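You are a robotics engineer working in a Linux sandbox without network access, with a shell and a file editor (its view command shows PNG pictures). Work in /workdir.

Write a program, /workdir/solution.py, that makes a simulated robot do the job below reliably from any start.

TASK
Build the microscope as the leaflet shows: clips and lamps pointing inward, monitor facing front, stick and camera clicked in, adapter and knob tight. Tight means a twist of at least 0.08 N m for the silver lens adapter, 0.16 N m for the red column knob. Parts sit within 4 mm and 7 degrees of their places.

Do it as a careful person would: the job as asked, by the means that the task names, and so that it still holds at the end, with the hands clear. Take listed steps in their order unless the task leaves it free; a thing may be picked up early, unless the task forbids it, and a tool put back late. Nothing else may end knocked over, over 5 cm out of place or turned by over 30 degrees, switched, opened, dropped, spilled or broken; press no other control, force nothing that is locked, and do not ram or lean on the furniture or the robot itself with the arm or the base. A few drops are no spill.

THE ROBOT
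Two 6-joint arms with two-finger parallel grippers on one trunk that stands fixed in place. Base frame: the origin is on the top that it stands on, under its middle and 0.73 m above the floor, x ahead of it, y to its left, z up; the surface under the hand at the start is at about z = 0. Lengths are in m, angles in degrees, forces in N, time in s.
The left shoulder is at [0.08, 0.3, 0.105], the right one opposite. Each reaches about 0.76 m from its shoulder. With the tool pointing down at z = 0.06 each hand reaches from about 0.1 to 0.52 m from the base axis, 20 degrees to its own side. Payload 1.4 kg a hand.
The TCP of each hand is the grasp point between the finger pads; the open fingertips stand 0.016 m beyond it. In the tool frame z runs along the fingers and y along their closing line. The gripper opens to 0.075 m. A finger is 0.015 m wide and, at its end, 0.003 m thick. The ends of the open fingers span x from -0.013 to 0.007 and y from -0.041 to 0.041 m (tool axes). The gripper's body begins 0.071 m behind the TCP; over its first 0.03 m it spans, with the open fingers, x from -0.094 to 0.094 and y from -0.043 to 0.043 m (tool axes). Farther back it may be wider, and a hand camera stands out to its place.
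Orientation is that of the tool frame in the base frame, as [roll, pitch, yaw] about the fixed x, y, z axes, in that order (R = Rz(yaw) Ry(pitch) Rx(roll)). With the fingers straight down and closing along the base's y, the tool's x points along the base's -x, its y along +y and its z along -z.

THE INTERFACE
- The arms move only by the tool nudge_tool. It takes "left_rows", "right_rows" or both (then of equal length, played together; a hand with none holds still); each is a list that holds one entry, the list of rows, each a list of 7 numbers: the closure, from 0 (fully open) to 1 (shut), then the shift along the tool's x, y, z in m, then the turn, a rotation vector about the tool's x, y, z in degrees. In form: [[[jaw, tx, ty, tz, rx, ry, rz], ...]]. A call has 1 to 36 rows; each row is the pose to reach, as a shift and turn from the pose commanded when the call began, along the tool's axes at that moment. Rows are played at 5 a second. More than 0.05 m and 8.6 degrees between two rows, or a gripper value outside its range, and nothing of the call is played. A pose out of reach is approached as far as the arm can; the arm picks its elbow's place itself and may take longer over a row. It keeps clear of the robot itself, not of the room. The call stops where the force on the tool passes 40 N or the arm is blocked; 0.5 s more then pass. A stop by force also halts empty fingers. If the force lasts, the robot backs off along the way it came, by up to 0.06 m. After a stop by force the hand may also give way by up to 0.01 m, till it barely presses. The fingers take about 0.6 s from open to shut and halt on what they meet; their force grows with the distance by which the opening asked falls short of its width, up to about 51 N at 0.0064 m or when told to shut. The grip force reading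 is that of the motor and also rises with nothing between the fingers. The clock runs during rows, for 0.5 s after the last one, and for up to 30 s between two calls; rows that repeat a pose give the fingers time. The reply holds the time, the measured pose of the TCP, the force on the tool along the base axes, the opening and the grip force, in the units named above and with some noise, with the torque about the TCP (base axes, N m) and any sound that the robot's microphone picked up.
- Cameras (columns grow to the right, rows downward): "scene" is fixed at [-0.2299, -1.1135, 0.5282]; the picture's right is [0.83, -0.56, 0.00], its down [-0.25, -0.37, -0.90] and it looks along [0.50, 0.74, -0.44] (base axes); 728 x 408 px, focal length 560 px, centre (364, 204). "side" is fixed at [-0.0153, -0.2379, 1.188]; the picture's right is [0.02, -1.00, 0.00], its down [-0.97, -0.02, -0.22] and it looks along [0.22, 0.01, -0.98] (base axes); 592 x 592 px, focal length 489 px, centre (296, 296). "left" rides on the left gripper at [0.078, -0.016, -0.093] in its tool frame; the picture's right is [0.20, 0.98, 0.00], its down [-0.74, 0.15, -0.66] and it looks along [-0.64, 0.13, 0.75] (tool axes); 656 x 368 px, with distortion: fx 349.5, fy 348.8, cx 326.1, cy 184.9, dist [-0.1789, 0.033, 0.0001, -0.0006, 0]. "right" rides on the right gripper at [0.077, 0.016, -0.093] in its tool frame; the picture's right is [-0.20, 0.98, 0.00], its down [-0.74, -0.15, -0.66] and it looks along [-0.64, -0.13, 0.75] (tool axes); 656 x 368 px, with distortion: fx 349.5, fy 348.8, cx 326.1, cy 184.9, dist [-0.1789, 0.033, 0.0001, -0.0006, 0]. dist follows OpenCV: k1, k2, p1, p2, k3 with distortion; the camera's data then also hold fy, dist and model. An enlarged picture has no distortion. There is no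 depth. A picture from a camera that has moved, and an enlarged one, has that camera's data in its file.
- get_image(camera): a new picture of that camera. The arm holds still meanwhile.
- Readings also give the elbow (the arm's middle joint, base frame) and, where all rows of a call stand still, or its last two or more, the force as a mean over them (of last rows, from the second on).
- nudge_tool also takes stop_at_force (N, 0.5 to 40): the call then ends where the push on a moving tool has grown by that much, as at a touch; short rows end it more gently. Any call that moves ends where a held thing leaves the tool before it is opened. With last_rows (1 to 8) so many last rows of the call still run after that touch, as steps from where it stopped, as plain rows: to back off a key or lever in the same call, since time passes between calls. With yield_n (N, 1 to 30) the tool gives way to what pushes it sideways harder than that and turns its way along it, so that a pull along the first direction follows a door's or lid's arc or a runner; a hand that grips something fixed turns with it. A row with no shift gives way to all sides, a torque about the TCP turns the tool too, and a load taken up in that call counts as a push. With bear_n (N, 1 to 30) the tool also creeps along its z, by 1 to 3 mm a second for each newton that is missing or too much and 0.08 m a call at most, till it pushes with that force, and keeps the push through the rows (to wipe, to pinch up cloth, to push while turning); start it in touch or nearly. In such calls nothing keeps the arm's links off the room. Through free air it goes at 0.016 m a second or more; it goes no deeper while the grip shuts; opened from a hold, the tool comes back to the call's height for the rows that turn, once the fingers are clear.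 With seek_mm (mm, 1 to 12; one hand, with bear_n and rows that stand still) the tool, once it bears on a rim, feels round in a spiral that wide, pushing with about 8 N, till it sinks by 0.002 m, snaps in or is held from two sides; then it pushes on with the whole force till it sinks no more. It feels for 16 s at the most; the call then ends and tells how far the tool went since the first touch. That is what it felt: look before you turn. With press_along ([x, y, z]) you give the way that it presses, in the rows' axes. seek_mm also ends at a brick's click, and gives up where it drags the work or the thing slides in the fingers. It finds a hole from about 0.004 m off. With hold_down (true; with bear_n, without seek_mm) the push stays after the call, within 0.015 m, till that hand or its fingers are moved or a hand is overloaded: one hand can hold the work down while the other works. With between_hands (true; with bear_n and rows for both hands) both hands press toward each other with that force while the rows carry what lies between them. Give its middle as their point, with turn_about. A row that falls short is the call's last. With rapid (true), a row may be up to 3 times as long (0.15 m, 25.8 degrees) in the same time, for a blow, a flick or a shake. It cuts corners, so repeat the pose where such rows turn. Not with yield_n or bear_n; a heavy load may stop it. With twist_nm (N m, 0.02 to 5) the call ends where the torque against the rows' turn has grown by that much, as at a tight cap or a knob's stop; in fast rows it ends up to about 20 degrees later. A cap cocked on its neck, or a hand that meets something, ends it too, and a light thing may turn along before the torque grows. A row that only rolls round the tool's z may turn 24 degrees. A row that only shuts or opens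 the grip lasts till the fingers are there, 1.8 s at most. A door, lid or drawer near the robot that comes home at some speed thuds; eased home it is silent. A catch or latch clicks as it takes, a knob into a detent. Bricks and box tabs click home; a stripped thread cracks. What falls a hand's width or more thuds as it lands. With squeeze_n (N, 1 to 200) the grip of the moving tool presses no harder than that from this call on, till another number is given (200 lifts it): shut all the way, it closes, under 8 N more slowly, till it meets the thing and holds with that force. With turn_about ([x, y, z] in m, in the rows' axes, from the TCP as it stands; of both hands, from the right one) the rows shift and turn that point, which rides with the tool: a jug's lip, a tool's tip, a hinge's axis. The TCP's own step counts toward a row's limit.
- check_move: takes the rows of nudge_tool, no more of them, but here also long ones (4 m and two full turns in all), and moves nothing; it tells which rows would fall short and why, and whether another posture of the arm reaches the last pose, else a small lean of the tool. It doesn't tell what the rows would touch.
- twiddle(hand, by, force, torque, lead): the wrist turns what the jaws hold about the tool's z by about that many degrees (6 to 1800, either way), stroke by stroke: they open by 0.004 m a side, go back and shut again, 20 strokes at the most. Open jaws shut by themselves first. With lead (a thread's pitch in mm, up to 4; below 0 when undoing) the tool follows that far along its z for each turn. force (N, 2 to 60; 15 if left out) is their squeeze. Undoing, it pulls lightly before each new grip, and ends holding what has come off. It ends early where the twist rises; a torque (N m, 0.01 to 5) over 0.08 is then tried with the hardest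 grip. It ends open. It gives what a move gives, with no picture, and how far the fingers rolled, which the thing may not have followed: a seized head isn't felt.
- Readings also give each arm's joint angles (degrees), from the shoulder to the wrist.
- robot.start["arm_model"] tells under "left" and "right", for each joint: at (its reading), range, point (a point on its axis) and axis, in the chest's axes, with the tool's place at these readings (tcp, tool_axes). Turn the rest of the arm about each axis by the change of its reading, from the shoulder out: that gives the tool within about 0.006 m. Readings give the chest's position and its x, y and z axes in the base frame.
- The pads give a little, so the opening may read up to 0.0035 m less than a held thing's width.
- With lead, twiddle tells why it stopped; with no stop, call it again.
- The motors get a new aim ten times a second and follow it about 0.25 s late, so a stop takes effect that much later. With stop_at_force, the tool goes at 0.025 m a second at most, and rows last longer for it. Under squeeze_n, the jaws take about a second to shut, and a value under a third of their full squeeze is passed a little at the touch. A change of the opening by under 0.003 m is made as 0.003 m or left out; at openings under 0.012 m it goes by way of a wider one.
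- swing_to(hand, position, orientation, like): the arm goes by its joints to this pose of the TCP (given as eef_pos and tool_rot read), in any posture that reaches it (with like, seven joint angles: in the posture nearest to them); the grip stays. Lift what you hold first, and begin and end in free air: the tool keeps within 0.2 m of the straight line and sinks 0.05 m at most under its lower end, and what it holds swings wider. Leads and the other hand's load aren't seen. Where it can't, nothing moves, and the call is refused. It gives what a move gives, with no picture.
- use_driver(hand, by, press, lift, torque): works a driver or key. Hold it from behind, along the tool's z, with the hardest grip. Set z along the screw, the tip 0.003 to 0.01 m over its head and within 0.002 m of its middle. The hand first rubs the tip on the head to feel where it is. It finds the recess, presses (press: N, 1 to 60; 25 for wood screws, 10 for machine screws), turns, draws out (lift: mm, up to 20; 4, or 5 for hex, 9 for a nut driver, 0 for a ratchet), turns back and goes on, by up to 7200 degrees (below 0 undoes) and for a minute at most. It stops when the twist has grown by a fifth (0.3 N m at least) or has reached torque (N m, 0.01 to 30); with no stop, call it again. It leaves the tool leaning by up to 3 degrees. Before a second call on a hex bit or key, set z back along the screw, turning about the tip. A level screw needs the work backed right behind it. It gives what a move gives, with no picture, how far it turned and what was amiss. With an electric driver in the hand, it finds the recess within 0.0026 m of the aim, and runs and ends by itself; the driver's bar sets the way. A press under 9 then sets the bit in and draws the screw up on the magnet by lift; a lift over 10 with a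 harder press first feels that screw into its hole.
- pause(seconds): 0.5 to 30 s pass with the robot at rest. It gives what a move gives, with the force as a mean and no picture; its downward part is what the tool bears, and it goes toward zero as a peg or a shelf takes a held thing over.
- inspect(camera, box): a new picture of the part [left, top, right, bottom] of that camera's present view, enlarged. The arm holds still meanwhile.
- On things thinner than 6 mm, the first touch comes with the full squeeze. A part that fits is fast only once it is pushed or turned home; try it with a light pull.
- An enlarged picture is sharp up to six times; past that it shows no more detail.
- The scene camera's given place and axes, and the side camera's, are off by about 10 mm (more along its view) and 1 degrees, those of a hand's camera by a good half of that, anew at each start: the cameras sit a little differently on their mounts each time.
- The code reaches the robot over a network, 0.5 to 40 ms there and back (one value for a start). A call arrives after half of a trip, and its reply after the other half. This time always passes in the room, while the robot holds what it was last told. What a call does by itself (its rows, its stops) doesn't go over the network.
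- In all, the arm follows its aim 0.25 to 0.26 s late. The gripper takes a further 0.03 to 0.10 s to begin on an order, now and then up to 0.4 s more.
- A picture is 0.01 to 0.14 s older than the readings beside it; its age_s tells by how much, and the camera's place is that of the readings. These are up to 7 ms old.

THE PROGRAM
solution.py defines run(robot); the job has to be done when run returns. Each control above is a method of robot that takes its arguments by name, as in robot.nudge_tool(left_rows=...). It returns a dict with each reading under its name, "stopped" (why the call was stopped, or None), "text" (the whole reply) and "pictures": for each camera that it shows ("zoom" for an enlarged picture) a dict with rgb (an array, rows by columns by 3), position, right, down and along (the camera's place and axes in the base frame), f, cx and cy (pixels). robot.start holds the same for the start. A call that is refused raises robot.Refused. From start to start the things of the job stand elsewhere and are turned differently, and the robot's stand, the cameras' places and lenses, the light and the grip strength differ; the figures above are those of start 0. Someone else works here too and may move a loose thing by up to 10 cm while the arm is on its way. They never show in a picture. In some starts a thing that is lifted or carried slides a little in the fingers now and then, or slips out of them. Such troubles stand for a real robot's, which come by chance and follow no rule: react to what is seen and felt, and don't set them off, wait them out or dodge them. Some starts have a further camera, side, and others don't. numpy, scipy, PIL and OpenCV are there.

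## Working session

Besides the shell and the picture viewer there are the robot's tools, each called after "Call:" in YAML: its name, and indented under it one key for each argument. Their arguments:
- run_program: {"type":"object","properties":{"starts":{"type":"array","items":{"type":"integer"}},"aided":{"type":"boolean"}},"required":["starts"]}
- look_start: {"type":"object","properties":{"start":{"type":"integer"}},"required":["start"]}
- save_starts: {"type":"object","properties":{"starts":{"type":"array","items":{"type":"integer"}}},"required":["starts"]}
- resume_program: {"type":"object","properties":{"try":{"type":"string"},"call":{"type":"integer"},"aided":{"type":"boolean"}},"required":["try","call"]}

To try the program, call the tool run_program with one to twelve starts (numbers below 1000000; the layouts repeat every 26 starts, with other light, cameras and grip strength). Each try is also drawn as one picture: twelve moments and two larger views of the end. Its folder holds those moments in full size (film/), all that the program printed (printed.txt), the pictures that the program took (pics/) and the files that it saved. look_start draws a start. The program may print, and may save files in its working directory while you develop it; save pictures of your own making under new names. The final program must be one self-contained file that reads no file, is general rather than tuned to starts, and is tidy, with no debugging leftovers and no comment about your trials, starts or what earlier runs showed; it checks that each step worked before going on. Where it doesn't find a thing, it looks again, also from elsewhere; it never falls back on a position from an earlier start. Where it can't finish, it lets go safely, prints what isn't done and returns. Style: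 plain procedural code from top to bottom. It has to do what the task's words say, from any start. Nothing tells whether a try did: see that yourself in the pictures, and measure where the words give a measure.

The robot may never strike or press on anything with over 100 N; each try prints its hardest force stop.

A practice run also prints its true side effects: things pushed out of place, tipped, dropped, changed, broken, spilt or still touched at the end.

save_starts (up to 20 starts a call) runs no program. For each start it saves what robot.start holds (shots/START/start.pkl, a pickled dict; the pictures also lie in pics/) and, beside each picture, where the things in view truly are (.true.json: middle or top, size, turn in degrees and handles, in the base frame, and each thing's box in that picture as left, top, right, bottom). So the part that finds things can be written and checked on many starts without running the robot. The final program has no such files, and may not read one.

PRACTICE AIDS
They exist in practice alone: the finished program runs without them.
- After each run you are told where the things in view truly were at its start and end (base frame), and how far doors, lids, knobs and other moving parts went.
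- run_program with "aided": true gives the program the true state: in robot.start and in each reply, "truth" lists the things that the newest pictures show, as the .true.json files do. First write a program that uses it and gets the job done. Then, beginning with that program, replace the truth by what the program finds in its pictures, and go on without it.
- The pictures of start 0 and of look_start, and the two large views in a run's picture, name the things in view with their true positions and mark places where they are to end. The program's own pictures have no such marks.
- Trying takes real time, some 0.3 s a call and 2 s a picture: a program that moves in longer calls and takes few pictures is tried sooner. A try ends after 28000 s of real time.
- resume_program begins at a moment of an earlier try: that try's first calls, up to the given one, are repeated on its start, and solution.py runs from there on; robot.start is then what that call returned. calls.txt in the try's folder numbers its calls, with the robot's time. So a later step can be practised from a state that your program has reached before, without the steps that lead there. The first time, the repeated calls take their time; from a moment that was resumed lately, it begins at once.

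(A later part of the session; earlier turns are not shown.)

Call:
run_program:
  starts: [0,3]
  aided: true

```text
start 0: the program ran to its end; ended at 757 s after 469 calls; force stops 0; side effects: ms lens is still touched; picture: runs/014_start0/film.png
truly, at the start (base frame, m): blue stage plate middle [0.241, -0.112, 0.005], turned -90.0 degrees; stage clip middle [0.267, -0.005, 0.007], turned -101.0 degrees; spot lamp middle [0.328, -0.021, 0.051], turned -1.0 degrees; stage clip middle [0.163, -0.121, 0.007], turned -60.0 degrees; spot lamp middle [0.327, -0.081, 0.051], turned -1.0 degrees; long column sleeve middle [0.4, -0.169, 0.039], turned -115.0 degrees; short column sleeve middle [0.404, -0.058, 0.023], turned -120.0 degrees; focus arm middle [0.263, -0.52, 0.014], turned -96.0 degrees; zoom lens middle [0.191, -0.606, 0.046], turned -68.0 degrees; grey monitor bracket middle [0.483, -0.525, 0.011], turned -105.0 degrees; small monitor middle [0.437, -0.751, 0.045], turned -110.0 degrees; red memory stick middle [0.315, -0.139, 0.031], turned -91.0 degrees; silver lens adapter middle [0.248, -0.691, 0.012], turned -97.0 degrees; blue camera middle [0.295, -0.603, 0.021], turned -63.0 degrees; red column knob middle [0.381, -0.621, 0.009], turned -113.0 degrees; white dock middle [0.36, 0.295, 0.026], turned -90.0 degrees
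truly, at the end (base frame, m): blue stage plate middle [0.271, -0.332, 0.025], turned 94.0 degrees; stage clip middle [0.239, -0.354, 0.037], turned 94.0 degrees; spot lamp middle [0.231, -0.369, 0.032], turned 46.0 degrees; stage clip middle [0.239, -0.286, 0.038], turned -94.0 degrees; spot lamp middle [0.229, -0.273, 0.03], turned -113.0 degrees; long column sleeve middle [0.333, -0.32, 0.059], turned -90.0 degrees; short column sleeve middle [0.404, -0.058, 0.023], turned -120.0 degrees; focus arm middle [0.284, -0.32, 0.111], turned -90.0 degrees; zoom lens middle [0.076, -0.56, 0.17], turned -132.0 degrees; grey monitor bracket middle [0.483, -0.525, 0.011], turned -105.0 degrees; small monitor middle [0.437, -0.751, 0.045], turned -110.0 degrees; red memory stick middle [0.329, -0.25, 0.043], turned -88.0 degrees; silver lens adapter middle [0.248, -0.691, 0.012], turned -97.0 degrees; blue camera middle [0.295, -0.603, 0.021], turned -63.0 degrees; red column knob middle [0.381, -0.621, 0.009], turned -113.0 degrees; microscope base middle [0.265, -0.32, 0.101], turned -90.0 degrees
2   8.25   7.67   1.09 -10.73   1.77] err=[-11.7  -7.6 -10. ] tilt=[0. 0.] yaw=-1.9
[279] saved done3
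[294] saved held4
lamp off [-2.17  5.91 11.12  3.32  1.75 -0.58]
lamp after 0.13 [-3.01  1.87 10.72  4.25  1.63 -0.49] err=[ 7.4 23.5 23. ] tilt=[0. 0.] yaw=22.1
[324] saved done4
[340] saved held5
lamp off [-4.09 -5.47 11.38 -2.88  4.06 -0.21]
lamp after 0.09 [-1.61 -4.92 10.97 -3.37  4.13 -0.06] err=[ 16.9 -23.2  21. ] tilt=[0. 0.] yaw=44.1
[361] saved done5
[375] saved held6
long sleeve off [-1.   -0.12 -0.37 -0.25 -0.09  0.34]
long sleeve after 0.94 [ 0.37  0.28  0.22 -0.02  0.13  0.22] err=[ 1.1  0.4 -0. ] tilt=[0. 0.] yaw=0.1
[410] saved done6
[429] saved held7
focus arm off [-0.88  0.28 -0.38 -0.22 -1.27  0.  ]
focus arm after 0.55 [-1.25  0.38  1.41 -0.17 -1.29  0.13] err=[0.4 0.4 1. ] tilt=[0. 0.] yaw=0.1
[450] saved done7
Traceback (most recent call last):
  File "/workdir/dev/micro.py", line 1389, in fetch
    take(job, name, plan)
    ~~~~^^^^^^^^^^^^^^^^^
  File "/workdir/dev/micro.py", line 1293, in take
    close_on(arm, name, plan.grip, plan.width)
    ~~~~~~~~^^^^^^^^^^^^^^^^^^^^^^^^^^^^^^^^^^
  File "/workdir/dev/micro.py", line 1263, in close_on
    raise Trouble(f"the {name} is not between the fingers")
micro.Trouble: the lens is not between the fingers

During handling of the above exception, another exception occurred:

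Traceback (most recent call last):
  File "solution.py", line 7, in run
    steps(job,0,9)
    ~~~~~^^^^^^^^^
  File "/workdir/dev/dbg.py", line 107, in steps
    arm=m.fetch(job,kind,job.places[parent]@seat,depth*MM,stroke); name=arm.load.name
  File "/workdir/dev/micro.py", line 1392, in fetch
    find_again(job, name)
    ~~~~~~~~~~^^^^^^^^^^^
  File "/workdir/dev/micro.py", line 1066, in find_again
    pics += views_of(job, last + (*shift, 0), 0.15, 3)
            ~~~~~~~~^^^^^^^^^^^^^^^^^^^^^^^^^^^^^^^^^^
  File "/workdir/dev/micro.py", line 858, in views_of
    set_jaw(arm, 0)
    ~~~~~~~^^^^^^^^
  File "/workdir/dev/dbg.py", line 97, in g
    if arm: state(arm,n)
            ~~~~~^^^^^^^
  File "/workdir/dev/dbg.py", line 88, in state
    print(f'   [{arm.job.robot.n}] {tag} {h[0]} tool',vec(tool(arm))[:3],'q',(arm.joints/DEG).round(0),'F',r[h+'_contact_force'],'M',r[h+'_wrist_torque'],'open',round(arm.opening,1),'t',r['time_s'])
                                                                                                           ~^^^^^^^^^^^^^^^^^^^^
KeyError: 'right_contact_force'
real s 708 in calls 632

start 3: the program ran to its end; ended at 760 s after 487 calls; force stops 0; side effects: ms lens is still touched; picture: runs/014_start3/film.png
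truly, at the start (base frame, m): blue stage plate middle [0.163, -0.124, 0.005], turned -101.0 degrees; stage clip middle [0.233, -0.123, 0.007], turned -100.0 degrees; spot lamp middle [0.303, -0.034, 0.051], turned 15.0 degrees; stage clip middle [0.174, -0.027, 0.007], turned -89.0 degrees; spot lamp middle [0.319, -0.092, 0.051], turned 15.0 degrees; long column sleeve middle [0.408, -0.277, 0.039], turned -99.0 degrees; short column sleeve middle [0.413, -0.061, 0.023], turned -95.0 degrees; focus arm middle [0.26, -0.49, 0.014], turned -89.0 degrees; zoom lens middle [0.144, -0.607, 0.046], turned -117.0 degrees; grey monitor bracket middle [0.472, -0.533, 0.011], turned -112.0 degrees; small monitor middle [0.484, -0.701, 0.045], turned -61.0 degrees; red memory stick middle [0.324, -0.151, 0.031], turned -75.0 degrees; silver lens adapter middle [0.181, -0.714, 0.012], turned -66.0 degrees; blue camera middle [0.283, -0.584, 0.021], turned -79.0 degrees; red column knob middle [0.212, -0.586, 0.009], turned -95.0 degrees; white dock middle [0.36, 0.295, 0.026], turned -90.0 degrees
truly, at the end (base frame, m): blue stage plate middle [0.212, -0.311, 0.025], turned 53.0 degrees; stage clip middle [0.235, -0.355, 0.035], turned 115.0 degrees; spot lamp middle [0.234, -0.37, 0.033], turned 78.0 degrees; stage clip middle [0.186, -0.272, 0.027], turned -97.0 degrees; spot lamp middle [0.24, -0.251, 0.053], turned -91.0 degrees; long column sleeve middle [0.333, -0.32, 0.059], turned -180.0 degrees; short column sleeve middle [0.413, -0.061, 0.023], turned -95.0 degrees; focus arm middle [0.284, -0.32, 0.111], turned -90.0 degrees; zoom lens middle [0.188, -0.661, 0.162], turned 157.0 degrees; grey monitor bracket middle [0.472, -0.533, 0.011], turned -112.0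 degrees; small monitor middle [0.484, -0.701, 0.045], turned -61.0 degrees; red memory stick middle [0.295, -0.257, 0.029], turned -93.0 degrees; silver lens adapter middle [0.181, -0.714, 0.012], turned -66.0 degrees; blue camera middle [0.283, -0.584, 0.021], turned -79.0 degrees; red column knob middle [0.212, -0.586, 0.009], turned -95.0 degrees; wooden monitor holder middle [0.484, -0.701, 0.009], turned -61.0 degrees
6 [-0.57  0.28  6.64  0.39 -7.69 -1.44] err=[22.  -2.4  4. ] tilt=[0. 0.] yaw=2.2
[308] saved done3
[324] saved held4
lamp off [ 0.36  6.11 11.41  4.2   1.13 -1.31]
lamp after 0.07 [ 0.33  6.61 10.56  4.02  1.05 -1.3 ] err=[ 8.9 -1.2 -6. ] tilt=[0. 0.] yaw=0.2
[362] saved done4
[378] saved held5
lamp off [-2.23 -3.77 10.62 -3.51  4.03 -0.38]
lamp after 0.12 [-1.85 -2.94  9.76 -3.64  4.18 -0.35] err=[  8.7 -21.4  20. ] tilt=[0. 0.] yaw=12.2
[399] saved done5
[415] saved held6
long sleeve off [-1.88  0.13 -0.22 -0.05  0.67 -0.03]
long sleeve after 0.94 [-0.22  0.1   0.14  0.13  0.85 -1.69] err=[ 0.8 -1.4 -0. ] tilt=[0. 0.] yaw=0.2
[436] saved done6
[448] saved held7
focus arm off [-0.85  0.55 -0.16 -0.17 -0.68  0.09]
focus arm after 0.47 [-1.27  0.26  1.65  0.02 -1.17  0.05] err=[ 0.1 -1.4  1. ] tilt=[0. 0.] yaw=0.2
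[467] saved done7
Traceback (most recent call last):
  File "/workdir/dev/micro.py", line 1389, in fetch
    take(job, name, plan)
    ~~~~^^^^^^^^^^^^^^^^^
  File "/workdir/dev/micro.py", line 1293, in take
    close_on(arm, name, plan.grip, plan.width)
    ~~~~~~~~^^^^^^^^^^^^^^^^^^^^^^^^^^^^^^^^^^
  File "/workdir/dev/micro.py", line 1263, in close_on
    raise Trouble(f"the {name} is not between the fingers")
micro.Trouble: the lens is not between the fingers

During handling of the above exception, another exception occurred:

Traceback (most recent call last):
  File "solution.py", line 7, in run
    steps(job,0,9)
    ~~~~~^^^^^^^^^
  File "/workdir/dev/dbg.py", line 107, in steps
    arm=m.fetch(job,kind,job.places[parent]@seat,depth*MM,stroke); name=arm.load.name
  File "/workdir/dev/micro.py", line 1392, in fetch
    find_again(job, name)
    ~~~~~~~~~~^^^^^^^^^^^
  File "/workdir/dev/micro.py", line 1066, in find_again
    pics += views_of(job, last + (*shift, 0), 0.15, 3)
            ~~~~~~~~^^^^^^^^^^^^^^^^^^^^^^^^^^^^^^^^^^
  File "/workdir/dev/micro.py", line 858, in views_of
    set_jaw(arm, 0)
    ~~~~~~~^^^^^^^^
  File "/workdir/dev/dbg.py", line 97, in g
    if arm: state(arm,n)
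            ~~~~~^^^^^^^
  File "/workdir/dev/dbg.py", line 88, in state
    print(f'   [{arm.job.robot.n}] {tag} {h[0]} tool',vec(tool(arm))[:3],'q',(arm.joints/DEG).round(0),'F',r[h+'_contact_force'],'M',r[h+'_wrist_torque'],'open',round(arm.opening,1),'t',r['time_s'])
                                                                                                           ~^^^^^^^^^^^^^^^^^^^^
KeyError: 'right_contact_force'
real s 717 in calls 645
```

```bash
cd /workdir/runs/014_start0; sed -n '/===== plate/,/===== long/p' log.txt | grep -v 'set_jaw\|travel' | cut -c1-200 | head -120
```

```text
===== plate
   [114] r plate 0.79 d=[-0.1 -0.8 -0.5  0.   0.   0.2] err=[ 0.3  0.  -0.5] tilt=[-0. -0.] yaw=-0.2
   [115] glide r tool [ 239.4  -112.62   52.29] q [ 52.   8.  23. -31.  -0. -37.] F [1.1, 0.6, 2.0] M [-0.03, 0.05, -0.01] open 71.4 t 287.1
   [116] r plate 0.75 d=[-0.2 -0.6 -0.1  0.  -0.1 -0.1] err=[ 0.9 -0.2 -0.6] tilt=[ 0.  -0.1] yaw=-0.3
   [122] glide r tool [ 241.52 -115.06   17.61] q [ 52.  11.  29. -39.  -0. -38.] F [-0.5, -0.7, -1.1] M [0.01, -0.01, 0.0] open 71.4 t 292.4
   [124] r plate 0.72 d=[ 1.  -0.4 -0.1 -0.1 -0.1  0.1] err=[ 1.  -0.2 -0.1] tilt=[ 0.1 -0.1] yaw=0.6
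   [125] glide r tool [ 240.73 -116.92   44.44] q [ 52.   9.  24. -32.  -1. -38.] F [-0.7, 0.6, -2.8] M [0.01, -0.03, 0.02] open 55.0 t 295.8
   [126] r plate 0.68 d=[ 0.  -0.3  0.1 -0.1  0.1 -0. ] err=[ 0.8 -1.1 -0.3] tilt=[0.7 0.6] yaw=0.4
[126] saved held0
   [129] r plate 0.83 d=[-0.8  0.3 -0.3  0.   0.3 -0. ] err=[-0.   1.7 -0.1] tilt=[ 0.4 -0.6] yaw=-0.2
   [130] r base 0.48 d=[-0.2  1.2 -0.   0.2  0.1  0. ] 
   [135] glide r tool [ 239.92 -316.1    61.91] q [-17. -16.  44. -27.   0.  73.] F [1.4, -0.3, -1.5] M [0.03, 0.03, -0.01] open 55.0 t 309.4
   [136] r plate 0.83 d=[-0.1  0.4  0.1  0.  -0.1 -0. ] err=[0.3 0.8 0. ] tilt=[ 0.1 -0.2] yaw=0.2
   [137] r base 0.49 d=[-0.2  0.2  0.2  0.1 -0.  -0. ] 
   [144] glide r tool [ 239.74 -317.5    61.39] q [-17. -16.  44. -27.   0.  72.] F [0.0, -1.5, -1.6] M [0.02, -0.05, -0.02] open 55.0 t 314.9
   [145] r plate 0.82 d=[ 0.   0.4 -0.1 -0.   0.1 -0. ] err=[0.  1.3 0.4] tilt=[ 0.2 -0.2] yaw=0.1
   [146] r base 0.54 d=[-0.5  1.4 -0.1  0.2  0.  -0. ] 
   [151] glide r tool [ 239.32 -316.29   61.61] q [-17. -16.  44. -27.   0.  73.] F [-0.1, -1.4, -2.2] M [0.0, -0.03, 0.04] open 55.0 t 318.9
   [152] r plate 0.84 d=[ 0.2  0.3  0.1  0.  -0.1 -0. ] err=[0.6 0.3 0.8] tilt=[ 0.  -0.1] yaw=0.0
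   [153] r base 0.47 d=[-0.3  0.3  0.2  0.1 -0.  -0. ] 
   [160] glide r tool [ 239.63 -317.1    61.6 ] q [-17. -16.  44. -27.   0.  73.] F [-1.0, 0.5, -2.4] M [0.03, -0.01, -0.01] open 55.0 t 324.4
   [161] press r tool [ 244.2  -317.81   59.21] q [-17. -16.  44. -29.   0.  72.] F [1.2, -1.3, 6.4] M [0.16, 0.12, 0.03] open 55.0 t 326.5
   [162] nudge_tool None ['the right tool went since the first touch: [-0.0003, 0.0005, -0.0006]']
   [162] press r tool [ 243.19 -318.64   58.04] q [-19. -17.  46. -30.  -2.  71.] F [-1.9, 2.8, 9.9] M [-0.31, 0.06, -0.01] open 55.2 t 343.2
   [163] press r tool [ 243.31 -318.66   58.14] q [-19. -17.  45. -30.  -2.  71.] F [-2.5, 3.5, 10.6] M [-0.19, 0.02, -0.07] open 55.2 t 345.4
   [164] r plate 0.85 d=[ 0.2  0.   0.3 -0.1 -1.5 -0.1] err=[ 0.1 -0.7 -0.4] tilt=[-2.3 -0.1] yaw=-0.0
   [165] r base 0.51 d=[-1.1 -1.  -0.7 -0.1  0.  -0.1] 
plate off [-0.01  4.67 21.26  2.34  0.24 -0.06]
   [167] glide r tool [ 239.39 -323.78   81.39] q [-20. -17.  40. -23.  -0.  70.] F [0.9, 2.0, -1.3] M [0.06, -0.01, -0.04] open 66.1 t 348.4
   [168] r plate 0.03 d=[ 0.1 -0.   0.1  0.  -0.  -0. ] err=[-17.   -0.9   8.7] tilt=[-2.3 -0.1] yaw=-0.1
   [169] r base 0.52 d=[-0.6 -0.3  0.1 -0.  -0.  -0.1] 
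plate after 0.03 [ 0.82  4.15 20.58  2.29  0.11 -0.09] err=[-20.5   0.2 -12. ] tilt=[0. 0.] yaw=0.1
[169] saved done0
===== clip
   [173] r first clip 0.62 d=[-0.6  1.1  0.1  0.1 -0.   1.3] err=[ 0.2  1.3 -0.3] tilt=[-0.1 -0. ] yaw=1.3
   [174] glide r tool [ 158.95 -109.59   53.56] q [ 71.  -3.  35. -32.  -0. -50.] F [1.0, 0.2, 1.9] M [-0.02, 0.08, 0.02] open 31.3 t 361.3
   [175] r first clip 0.62 d=[ 0.5  0.2 -0.2  0.1  0.  -0.1] err=[ 0.6  0.9 -0.4] tilt=[-0.1 -0.1] yaw=1.3
   [182] glide r tool [ 158.2  -111.78   17.39] q [ 72.  -1.  41. -40.  -0. -50.] F [0.9, -0.3, -2.1] M [0.01, 0.06, -0.01] open 31.3 t 367.2
   [184] r first clip 0.46 d=[0.6 0.2 0.7 0.  0.1 0. ] err=[0.5 1.1 0.3] tilt=[-0.  -0.2] yaw=1.6
   [185] glide r tool [ 157.84 -114.23   46.22] q [ 71.  -4.  37. -33.  -0. -50.] F [0.4, -0.7, -2.0] M [0.01, -0.04, -0.01] open 13.7 t 370.6
   [186] r first clip 0.44 d=[-0.1  0.1 -0.2  0.   0.4  0. ] err=[0.8 0.2 0. ] tilt=[ 0.3 -0.2] yaw=1.5
[186] saved held1
   [188] r first clip 0.51 d=[-0.   0.2  0.4 -0.   0.1 -0. ] err=[ 0.3 -0.2 -0.7] tilt=[0. 0.] yaw=1.7
   [189] r base 0.67 d=[ 0.2 -0.4 -0.2  0.1  0.1 -0.1] 
   [193] glide r tool [ 240.36 -277.13   60.52] q [ 22. -15.  43. -28.   0. -68.] F [2.3, 1.5, 0.2] M [-0.03, -0.05, 0.04] open 13.7 t 376.6
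   [194] r first clip 0.43 d=[-0.   0.3  0.4  0.  -0.1  0. ] err=[ 0.2 -0.   0.1] tilt=[-0.  0.] yaw=2.0
   [195] r base 0.68 d=[ 0.2 -0.3 -0.   0.1  0.1 -0.1] 
   [196] press r tool [ 239.36 -277.53   57.73] q [ 22. -15.  44. -28.   0. -68.] F [0.3, 1.4, 6.6] M [0.08, 0.1, 0.01] open 13.7 t 379.1
   [197] nudge_tool stopped in row 8 (right hand): it sank and bears again, or is held from two sides; the commanded pose is now the measured one ['the right tool went since the first touch: [0.0006, 
   [197] press r tool [ 239.58 -275.4    47.09] q [ 24. -16.  47. -33.   2. -66.] F [0.0, 0.2, 0.3] M [0.01, 0.01, -0.03] open 13.7 t 390.0
   [198] press r tool [ 239.98 -275.4    46.59] q [ 24. -16.  47. -33.   2. -66.] F [-0.5, 1.0, 9.0] M [0.02, 0.1, 0.04] open 13.7 t 392.1
   [199] r first clip 0.46 d=[ 0.8  0.2  0.4 -0.  -0.2 -0. ] err=[ 0.6 -0.4  0.6] tilt=[-2.9  1.2] yaw=1.5
   [200] r base 0.67 d=[ 0.6  0.4 -0.1  0.2 -0.  -0. ] 
clip off [ 0.53 -0.04  0.57  2.94 -1.3  -0.52]
   [202] glide r tool [ 236.54 -275.95   70.78] q [ 24. -18.  43. -26.   2. -66.] F [0.0, -1.9, -2.7] M [-0.03, -0.03, 0.06] open 24.8 t 395.1
   [203] r first clip 0.58 d=[-1.   0.3 -0.4 -0.4  0.1 -0.4] err=[ 0.8  0.6 -0.8] tilt=[-2.6  1.1] yaw=1.1
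   [204] r base 0.70 d=[ 0.4  1.  -0.   0.2 -0.   0.1] 
clip after 0.58 [ 0.1   0.53  0.13  2.57 -1.23 -1.01] err=[-0.  -0.2 -1. ] tilt=[0. 0.] yaw=2.1
[204] saved done1
===== clip
   [207] r second clip 0.66 d=[ 1.4 -1.1  0.   0.1  0.   1. ] err=[ 0.4  0.1 -0.2] tilt=[-0.1  0. ] yaw=0.1
   [208] glide r tool [275.23  -2.48  54.84] q [ 55.  22.   4. -33. -10. -53.] F [0.5, -0.6, 2.1] M [-0.02, 0.06, 0.01] open 30.7 t 402.9
   [209] r second clip 0.70 d=[ 0.5  0.  -0.6  0.1 -0.   0.1] err=[ 0.3 -0.4 -0.7] tilt=[-0.2  0. ] yaw=0.2
   [216] glide r tool [269.46   2.81  17.61] q [ 57.  25.   8. -40. -10. -52.] F [0.4, -1.2, -1.0] M [-0.01, 0.0, 0.03] open 30.7 t 408.8
   [218] r second clip 0.65 d=[ 1.2  1.1  0.7  0.3 -0.2  0.3] err=[ 1.1 -0.4 -0.2] tilt=[-0.2  0.6] yaw=-0.4
   [219] glide r tool [268.52   1.07  43.93] q [ 57.  24.   4. -34. -10. -52.] F [0.6, 0.8, -1.6] M [0.05, -0.05, 0.02] open 13.2 t 412.0
   [220] r second clip 0.55 d=[-0.6 -0.2 -0.  -0.1  0.2  0.1] err=[ 0.6 -0.1 -1. ] tilt=[0.5 1.1] yaw=-0.6
[220] saved held2
   [223] r second clip 0.61 d=[-0.5 -0.5 -0.5 -0.1  0.2  0. ] err=[0.1 0.7 0. ] tilt=[-0.1  0. ] yaw=-1.2
   [224] r base 0.54 d=[-0.6  0.5 -0.3  0.   0.1  0.1] 
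   [225] press r tool [ 238.77 -361.94   48.29] q [-19. -17.  46. -38.   8.  40.] F [0.8, -1.9, 7.5] M [0.25, -0.02, 0.0] open 13.2 t 426.4
   [226] press r tool [ 238.77 -362.24   48.18] q [-19. -17.  46. -38.   8.  40.] F [0.0, -1.0, 9.5] M [0.17, -0.02, 0.0] open 13.2 t 428.5
   [227] r second clip 0.43 d=[-0.3 -0.3 -0.6  0.  -0.  -0. ] err=[ 0.4 -0.9 -0.8] tilt=[-0.   0.2] yaw=-1.4
   [228] r base 0.53 d=[-0.4  0.  -0.4  0.   0.1  0. ] 
clip off [-0.51 -0.41 -0.47 -0.11  0.2  -0.57]
   [230] glide r tool [ 232.25 -354.84   71.36] q [-18. -20.  43. -31.   8.  42.] F [0.1, -1.8, -2.6] M [0.04, -0.04, 0.07] open 25.2 t 431.6
   [231] r second clip 0.37 d=[-0.1  0.8 -0.2 -0.2 -0.   0. ] err=[-0. -0. -0.] tilt=[-0.2  0.1] yaw=-4.4
   [232] r base 0.59 d=[-0.4  0.4 -0.1 -0.   0.1  0. ] 
clip after 0.37 [-0.98  0.41 -1.02 -0.29  0.09 -0.57] err=[0.8 0.6 1. ] tilt=[0. 0.] yaw=-3.9
[232] saved done2
===== stick
   [235] r stick 0.56 d=[-1.5  3.   0.  -0.2 -0.  -3.6] err=[-0.5 -0.7 -0.3] tilt=[-0.1  0. ] yaw=-3.9
   [236] glide r tool [ 283.   -136.36   65.12] q [ 54. -16.  51. -65.  39.  47.] F [-0.8, 0.0, 1.9] M [-0.08, 0.03, -0.03] open 25.2 t 439.8
   [237] r stick 0.63 d=[ 0.9 -1.  -0.5 -0.2  0.   1.8] err=[ 0.3 -1.7 -0.8] tilt=[-0.1  0.2] yaw=-2.1
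   [239] glide r tool [ 309.54 -139.82   40.49] q [ 47. -11.  54. -78.  35.  39.] F [0.2, 1.8, 0.3] M [-0.04, -0.03, -0.04] open 25.2 t 442.0
   [241] r stick 0.48 d=[ 1.2  0.2  0.7  0.  -0.2 -0. ] err=[ 2.4 -2.  -0.2] tilt=[-0.4  0.2] yaw=1.0
   [242] glide r tool [ 309.24 -140.37   67.11] q [ 47. -14.  50. -70.  35.  39.] F [0.0, -0.8, -2.3] M [0.03, -0.07, -0.01] open 8.2 t 445.4
   [243] r stick 0.52 d=[ 0.2 -0.3  0.5 -0.1  0.4 -0. ] err=[ 3.1 -2.2  0.2] tilt=[0.2 0.5] yaw=1.0
[243] saved held3
   [245] r stick 0.40 d=[-0.  -0.   0.4 -0.1 -0.5 -0. ] err=[ 2.2 -1.6  0.2] tilt=[-0.6  0.1] yaw=0.4
   [246] r base 0.57 d=[-0.4 -1.6 -0.3 -0.1  0.1 -0.2] 
   [251] glide r tool [ 309.6  -259.66   54.95] q [ 16. -35.  66. -77.  12.  11.] F [1.8, 0.1, 1.4] M [-0.02, 0.05, 0.06] open 8.2 t 453.2
   [252] r stick 0.36 d=[ 0.6  0.2 -0.4  0.  -0.4 -0. ] err=[ 1.9 -0.5 -0.1] tilt=[-0.4  0.1] yaw=1.0
   [253] r base 0.55 d=[-0.3 -1.1 -0.4 -0.1  0.1 -0.1] 
   [260] glide r tool [ 309.2  -259.26   54.85] q [ 16. -34.  65. -77.  12.  11.] F [0.8, -1.7, -2.0] M [0.02, -0.01, 0.05] open 8.2 t 458.7
   [261] r stick 0.39 d=[-0.3  0.2 -0.   0.  -0.1 -0. ] err=[ 2.  -0.1 -0.3] tilt=[-0.   0.1] yaw=1.0
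   [262] r base 0.54 d=[-0.3 -0.6 -0.4 -0.1  0.1 -0. ] 
   [268] glide r tool [ 309.19 -258.56   55.16] q [ 16. -34.  65. -76.  12.  11.] F [0.0, 0.7, -1.3] M [0.01, 0.01, -0.04] open 8.2 t 463.5
   [269] r stick 0.41 d=[ 0.1  0.1  0.1  0.  -0.2 -0. ] err=[ 2.  -0.5  0.1] tilt=[0.  0.1] yaw=0.1
   [270] r base 0.54 d=[-0.3 -0.9 -0.2 -0.1  0.  -0.1] 
   [271] press r tool [ 319.92 -254.96   51.06] q [ 16. -33.  67. -84.  12.  11.] F [-2.4, -1.3, 6.7] M [-0.05, 0.11, 0.08] open 8.2 t 465.9
   [272] nudge_tool None ['the right tool went since the first touch: [-0.0039, 0.0037, -0.0007]']
   [272] press r tool [ 315.59 -251.55   46.78] q [ 18. -39.  76. -93.  13.  10.] F [-9.3, -0.5, 12.0] M [-0.05, 0.16, -0.06] open 8.2 t 482.9
   [273] press r tool [ 315.88 -251.46   46.78] q [ 18. -39.  76. -94.  13.  10.] F [-7.6, -0.6, 11.6] M [-0.06, 0.13, -0.05] open 8.2 t 485.0
   [274] r stick 0.44 d=[-0.4  0.   0.4  0.   0.1 -0. ] err=[ 2.2  0.3 -4.1] tilt=[-10.5  -1.4] yaw=-0.1
   [275] r base 0.34 d=[-0.4 -1.4 -2.4 -0.   0.2 -0.1] 
stick off [ 10.13   8.39   9.54   1.29 -10.82   1.91]
   [277] glide r tool [ 263.89 -256.8    35.89] q [ 20. -52.  76. -71.  13.  13.] F [2.4, -1.0, -2.3] M [0.03, -0.05, 0.02] open 19.1 t 488.1
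   [278] r stick 0.29 d=[ 0.1  1.  -0.2 -0.2  0.  -0.1] err=[-1.7  0.4 -3.2] tilt=[-10.5  -1.2] yaw=-0.2
   [279] r base 0.57 d=[-0.  -0.2 -0.8 -0.   0.1 -0. ] 
stick after 0.29 [  9.92   8.25   7.67   1.09 -10.73   1.77] err=[-11.7  -7.6 -10. ] tilt=[0. 0.] yaw=-1.9
[279] saved done3
===== lamp
   [282] r first lamp 0.46 d=[-1.3  2.1 -0.1 -0.  -0.   0.2] err=[-0.5  1.  -0.3] tilt=[-0.2 -0.1] yaw=1.0
   [283] glide r tool [306.41 -79.5   68.49] q [ 39.  19.   6. -28.   3.  40.] F [1.0, 1.8, 2.0] M [-0.02, 0.02, -0.05] open 37.2 t 494.4
   [284] r first lamp 0.65 d=[ 1.6 -0.7 -1.   0.1  0.  -1.2] err=[ 1.   0.3 -1.2] tilt=[-0.2 -0.2] yaw=-0.3
   [290] glide r tool [314.91 -81.99  37.12] q [ 38.  20.  11. -36.   4.  40.] F [-0.1, 0.8, -1.8] M [0.04, 0.01, -0.01] open 37.2 t 499.5
   [292] r first lamp 0.76 d=[ 1.4  0.   0.   0.  -0.  -0.1] err=[ 2.1 -1.6 -1.3] tilt=[-0.2  0.1] yaw=-0.3
   [293] glide r tool [313.89 -83.76  63.91] q [ 38.  19.   6. -29.   4.  40.] F [-0.9, -0.5, -2.7] M [0.02, -0.02, 0.01] open 21.0 t 502.9
   [294] r first lamp 0.72 d=[ 0.7  0.1 -0.2 -0.1 -0.2 -0. ] err=[ 3.2 -1.3 -2. ] tilt=[-0.2  0.5] yaw=-0.3
```

```bash
cd /workdir/runs; for r in 014_start0 014_start3; do echo $r; grep  'press\|nudge\|=====\| off \|set_jaw' $r/log.txt | grep -v 'set_jaw' | cut -c1-190 | sed 's/the commanded pose is now the measured one//; s/the right tool went since the first touch//; s/nudge_tool//' ; done; grep -A12 '===== lens' 014_start0/log.txt | cut -c1-190
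```

```text
014_start0
===== plate
   [161] press r tool [ 244.2  -317.81   59.21] q [-17. -16.  44. -29.   0.  72.] F [1.2, -1.3, 6.4] M [0.16, 0.12, 0.03] open 55.0 t 326.5
   [162]  None [': [-0.0003, 0.0005, -0.0006]']
   [162] press r tool [ 243.19 -318.64   58.04] q [-19. -17.  46. -30.  -2.  71.] F [-1.9, 2.8, 9.9] M [-0.31, 0.06, -0.01] open 55.2 t 343.2
   [163] press r tool [ 243.31 -318.66   58.14] q [-19. -17.  45. -30.  -2.  71.] F [-2.5, 3.5, 10.6] M [-0.19, 0.02, -0.07] open 55.2 t 345.4
plate off [-0.01  4.67 21.26  2.34  0.24 -0.06]
===== clip
   [196] press r tool [ 239.36 -277.53   57.73] q [ 22. -15.  44. -28.   0. -68.] F [0.3, 1.4, 6.6] M [0.08, 0.1, 0.01] open 13.7 t 379.1
   [197]  stopped in row 8 (right hand): it sank and bears again, or is held from two sides;  [':
   [197] press r tool [ 239.58 -275.4    47.09] q [ 24. -16.  47. -33.   2. -66.] F [0.0, 0.2, 0.3] M [0.01, 0.01, -0.03] open 13.7 t 390.0
   [198] press r tool [ 239.98 -275.4    46.59] q [ 24. -16.  47. -33.   2. -66.] F [-0.5, 1.0, 9.0] M [0.02, 0.1, 0.04] open 13.7 t 392.1
clip off [ 0.53 -0.04  0.57  2.94 -1.3  -0.52]
===== clip
   [225] press r tool [ 238.77 -361.94   48.29] q [-19. -17.  46. -38.   8.  40.] F [0.8, -1.9, 7.5] M [0.25, -0.02, 0.0] open 13.2 t 426.4
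   [226] press r tool [ 238.77 -362.24   48.18] q [-19. -17.  46. -38.   8.  40.] F [0.0, -1.0, 9.5] M [0.17, -0.02, 0.0] open 13.2 t 428.5
clip off [-0.51 -0.41 -0.47 -0.11  0.2  -0.57]
===== stick
   [271] press r tool [ 319.92 -254.96   51.06] q [ 16. -33.  67. -84.  12.  11.] F [-2.4, -1.3, 6.7] M [-0.05, 0.11, 0.08] open 8.2 t 465.9
   [272]  None [': [-0.0039, 0.0037, -0.0007]']
   [272] press r tool [ 315.59 -251.55   46.78] q [ 18. -39.  76. -93.  13.  10.] F [-9.3, -0.5, 12.0] M [-0.05, 0.16, -0.06] open 8.2 t 482.9
   [273] press r tool [ 315.88 -251.46   46.78] q [ 18. -39.  76. -94.  13.  10.] F [-7.6, -0.6, 11.6] M [-0.06, 0.13, -0.05] open 8.2 t 485.0
stick off [ 10.13   8.39   9.54   1.29 -10.82   1.91]
===== lamp
   [316] press r tool [ 245.26 -234.37   52.  ] q [ 12. -16.  45. -28.   5. 102.] F [1.2, -0.1, 7.1] M [-0.12, 0.04, -0.07] open 21.0 t 520.5
   [317]  None [': [0.0, -0.0001, 0.0]']
   [317] press r tool [ 244.65 -234.04   51.71] q [ 12. -19.  47. -30.   4. 103.] F [-0.8, -4.5, 12.4] M [0.0, 0.09, 0.0] open 21.0 t 537.2
   [318] press r tool [ 244.44 -233.73   51.91] q [ 12. -19.  47. -30.   4. 103.] F [-0.6, -2.0, 8.7] M [-0.07, -0.05, -0.06] open 21.0 t 539.4
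lamp off [-2.17  5.91 11.12  3.32  1.75 -0.58]
===== lamp
   [353] press r tool [ 244.44 -406.62   52.33] q [ -20.  -15.   45.  -30.   -3. -110.] F [0.0, 1.0, 7.0] M [0.09, 0.06, -0.02] open 21.0 t 578.5
   [354]  None [': [-0.0001, 0.0001, -0.0001]']
   [354] press r tool [ 244.91 -404.66   51.67] q [ -17.  -18.   47.  -33.    0. -107.] F [-3.3, 1.9, 11.2] M [0.07, 0.02, 0.06] open 21.0 t 595.2
   [355] press r tool [ 245.21 -404.47   51.77] q [ -17.  -18.   47.  -32.    0. -107.] F [-3.4, 0.3, 9.3] M [0.07, -0.03, 0.02] open 21.0 t 597.3
lamp off [-4.09 -5.47 11.38 -2.88  4.06 -0.21]
===== long sleeve
   [401] press r tool [ 326.67 -319.92  254.82] q [ -6. -35.  25. -45.  -5.  -3.] F [-3.3, 1.4, 5.4] M [-0.02, 0.18, -0.01] open 29.4 t 644.2
   [402]  None [': [0.0028, -0.001, -0.0886]']
   [402] press r tool [ 328.45 -320.02  166.14] q [ -6. -40.  47. -61.  -4.  -4.] F [1.5, -1.0, 2.4] M [0.01, 0.03, 0.0] open 29.2 t 653.5
   [404] press r tool [ 328.31 -319.99   87.4 ] q [ -6. -40.  65. -80.  -4.  -4.] F [-6.2, 1.0, 10.7] M [0.04, 0.36, -0.05] open 29.2 t 659.1
long sleeve off [-1.   -0.12 -0.37 -0.25 -0.09  0.34]
===== focus arm
   [442] press r tool [ 323.46 -320.35  203.36] q [ -5. -30.  28. -42.  -3.  -4.] F [-0.8, 0.0, 4.9] M [0.06, 0.02, 0.05] open 37.6 t 713.9
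   [443]  None [': [0.0006, -0.0004, -0.087]']
   [443] press r tool [ 323.84 -320.43  116.39] q [ -5. -31.  47. -59.  -3.  -4.] F [0.1, -0.3, 3.8] M [0.03, 0.07, -0.01] open 37.6 t 723.0
   [444] press r tool [ 323.61 -320.43  116.07] q [ -5. -32.  48. -59.  -3.  -4.] F [-4.2, 0.7, 9.5] M [0.06, 0.35, 0.04] open 37.6 t 725.2
focus arm off [-0.88  0.28 -0.38 -0.22 -1.27  0.  ]
===== lens
014_start3
===== plate
   [127]  None ["right hand out of reach, approached as far as the arm can: row 24 (row 24: the arm would meet the robot's body; short by 0.015 m and 3.0 degrees)"]
   [129]  None ["right hand out of reach, approached as far as the arm can: row 1 (row 1: the arm would meet the robot's body; short by 0.007 m and 1.0 degrees)"]
   [140]  None ["right hand out of reach, approached as far as the arm can: row 5 (row 5: the arm would meet the robot's body; short by 0.007 m and 0.0 degrees)"]
   [152] press r tool [ 242.48 -315.54   59.18] q [  9. -14.  44. -24.  29. 101.] F [1.2, -0.2, 6.4] M [0.31, 0.03, 0.01] open 54.8 t 349.0
   [153]  None [': [0.0005, 0.0004, 0.0004]']
   [153] press r tool [ 242.71 -314.39   59.51] q [ 11. -15.  44. -23.  31. 104.] F [0.3, -3.3, 5.9] M [0.21, 0.04, 0.06] open 54.8 t 365.7
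   [155] press r tool [ 242.58 -314.43   58.33] q [ 12. -15.  44. -24.  31. 104.] F [-1.5, -1.4, 9.6] M [0.14, -0.05, -0.03] open 54.8 t 369.1
plate off [-0.82  4.06 21.51  2.41  0.15 -0.53]
===== clip
   [215] press r tool [ 236.88 -276.23   70.11] q [ 19. -13.  39. -24.  -3. -71.] F [2.0, 0.2, 9.5] M [-0.41, -0.27, 0.1] open 13.8 t 421.0
   [216]  stopped in row 8 (right hand): it sank and bears again, or is held from two sides;  [':
   [216] press r tool [ 192.29 -265.66   44.94] q [ 14.  -9.  44. -20. -16. -75.] F [0.4, 0.7, -0.5] M [0.0, 0.03, 0.04] open 13.8 t 426.2
   [217] press r tool [ 193.67 -264.95   44.08] q [ 14.  -9.  44. -21. -16. -75.] F [2.3, 0.0, 9.9] M [-0.13, -0.01, 0.06] open 13.8 t 428.3
clip off [-15.38 -51.76  -4.81 -16.66  11.05  -3.68]
===== clip
   [245] press r tool [ 240.3  -363.92   48.17] q [-20. -15.  45. -34.  12.  69.] F [0.6, -0.4, 8.7] M [0.23, 0.04, -0.04] open 13.8 t 460.1
   [246] press r tool [ 240.2  -364.23   48.07] q [-20. -15.  45. -34.  12.  69.] F [0.4, -0.8, 9.8] M [0.17, 0.06, -0.05] open 13.8 t 462.3
clip off [ 0.53 -0.39  0.34 -0.41 -0.03 -0.11]
===== stick
   [300] press r tool [ 319.83 -257.89   51.54] q [ 15. -32.  68. -86.  11.  10.] F [-1.7, -2.9, 6.6] M [0.0, 0.13, 0.04] open 8.1 t 505.4
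   [301]  None [': [-0.0088, -0.0009, -0.0013]']
   [301] press r tool [ 310.21 -258.6    47.09] q [ 18. -39.  76. -92.  16.  11.] F [-2.7, 0.3, 10.1] M [-0.07, 0.03, -0.01] open 8.1 t 522.3
   [302] press r tool [ 310.21 -258.1    47.09] q [ 18. -38.  76. -92.  16.  11.] F [-1.4, -2.5, 9.5] M [-0.03, 0.07, 0.1] open 8.1 t 524.5
stick off [ 0.09  1.79  8.35  0.44 -7.76 -1.38]
===== lamp
   [354] press r tool [ 244.84 -237.15   52.48] q [ 12. -15.  44. -28.   6. 102.] F [0.0, -0.3, 7.8] M [-0.07, 0.01, 0.02] open 21.1 t 566.7
   [355]  None [': [-0.0001, -0.0001, -0.0001]']
   [355] press r tool [ 244.26 -236.98   52.43] q [ 12. -18.  47. -30.   6. 103.] F [-0.1, -1.9, 9.8] M [-0.11, -0.05, 0.03] open 21.1 t 583.4
   [356] press r tool [ 244.06 -236.77   52.33] q [ 12. -18.  47. -30.   6. 103.] F [-0.5, -1.0, 9.8] M [-0.06, -0.03, -0.01] open 21.1 t 585.6
lamp off [ 0.36  6.11 11.41  4.2   1.13 -1.31]
===== lamp
   [391] press r tool [ 242.65 -405.47   53.32] q [ -16.  -15.   45.  -31.    1. -107.] F [1.0, -1.5, 7.1] M [0.13, 0.03, 0.04] open 21.1 t 624.8
   [392]  None [': [-0.0002, 0.0001, 0.0001]']
   [392] press r tool [ 241.92 -405.13   52.96] q [ -14.  -18.   49.  -34.    4. -104.] F [-2.4, 1.6, 11.0] M [0.07, -0.05, 0.06] open 21.1 t 641.5
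   [393] press r tool [ 242.12 -405.12   52.95] q [ -14.  -18.   49.  -34.    4. -104.] F [-2.3, 1.1, 9.6] M [0.11, -0.03, -0.02] open 21.1 t 643.6
lamp off [-2.23 -3.77 10.62 -3.51  4.03 -0.38]
===== long sleeve
   [428] press r tool [ 327.44 -320.69  239.57] q [ -6. -34.  27. -47.  -5.  -4.] F [0.7, -0.5, 1.2] M [-0.04, 0.04, 0.0] open 29.2 t 679.5
   [430] press r tool [ 327.55 -320.92   87.61] q [ -7. -37.  64. -80.  -5.  -4.] F [-6.9, 1.6, 6.3] M [-0.05, -0.24, -0.03] open 29.2 t 688.1
long sleeve off [-1.88  0.13 -0.22 -0.05  0.67 -0.03]
===== focus arm
   [459] press r tool [ 323.28 -321.22  202.99] q [ -5. -28.  26. -41.  -3.  -4.] F [-2.3, 0.0, 5.7] M [0.05, 0.0, 0.02] open 37.5 t 719.1
   [460]  None [': [0.0005, -0.0002, -0.0869]']
   [460] press r tool [ 322.87 -320.96  116.14] q [ -5. -29.  46. -58.  -3.  -4.] F [-0.5, -0.3, 3.5] M [0.04, 0.09, 0.0] open 37.5 t 727.4
   [461] press r tool [ 322.82 -320.76  115.98] q [ -5. -29.  47. -59.  -3.  -4.] F [-4.0, 0.7, 8.5] M [0.09, 0.18, -0.01] open 37.5 t 729.5
focus arm off [-0.85  0.55 -0.16 -0.17 -0.68  0.09]
===== lens
===== lens
   [451] set_jaw r tool [ 302.24 -320.36  133.63] q [ -6. -38.  47. -53.  -4.  -5.] F [0.9, 1.1, -0.7] M [-0.01, 0.01, -0.03] open 55.6 t 731.0
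   [452] travel r tool [ 191.9  -558.31  162.58] q [-60.  -6.  13. -27.  10.  23.] F [-1.1, 3.1, -2.5] M [-0.02, -0.07, 0.04] open 55.6 t 737.2
   [453] r lens 0.43 d=[-2.1 -1.   0.5  0.1 -0.  -0. ] err=[-1.5  0.6 -0.1] tilt=[ 0.1 -0.4] yaw=0.0
   [454] glide r tool [ 187.46 -588.54  105.7 ] q [-64.  -1.  21. -41.   9.  21.] F [1.9, -0.3, 1.8] M [0.03, 0.08, -0.06] open 55.6 t 739.3
   [455] r lens 0.45 d=[ 0.6 -0.  -0.2 -0.4  0.1 -0. ] err=[-0.9  0.6 -0.4] tilt=[ 0.2 -0.1] yaw=0.0
   [461] glide r tool [ 190.25 -600.56   74.39] q [-64.   1.  26. -49.   9.  20.] F [-0.7, 0.9, -0.6] M [0.05, 0.07, 0.02] open 55.6 t 744.7
   [462] set_jaw r tool [ 190.25 -600.66   74.49] q [-64.   2.  26. -49.   9.  20.] F [0.1, 1.0, -0.9] M [-0.02, 0.03, 0.0] open 44.3 t 746.0
   [463] set_jaw r tool [ 189.   -597.09  202.55] q [-64.   2.  -5. -18.   9.  20.] F [-2.0, 3.4, -6.0] M [-0.03, -0.02, 0.0] open 44.3 t 748.3
   [464] travel r tool [ 195.19 -617.67  199.97] q [-85.  14. -10. -10. -27.  52.] F [0.5, 1.5, -2.3] M [-0.03, 0.1, -0.02] open 44.3 t 751.5
   [466] travel r tool [  56.75 -669.97  182.71] q [-113.   13.    2.  -16.  -39.   96.] F [-0.5, -1.5, -0.8] M [0.06, 0.11, 0.05] open 44.3 t 754.9
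   [468] travel r tool [  53.26 -541.41  177.32] q [-136.  -16.   46.  -29.  -63.   67.] F [-1.6, -1.3, -1.2] M [0.14, 0.09, 0.0] open 44.3 t 757.0
   [469] r lens 0.28 d=[-11.6   6.7  -0.2   0.   -0.    0. ] err=[ -16.1  -55.6 -124.2] tilt=[-0. -0.] yaw=0.0
```

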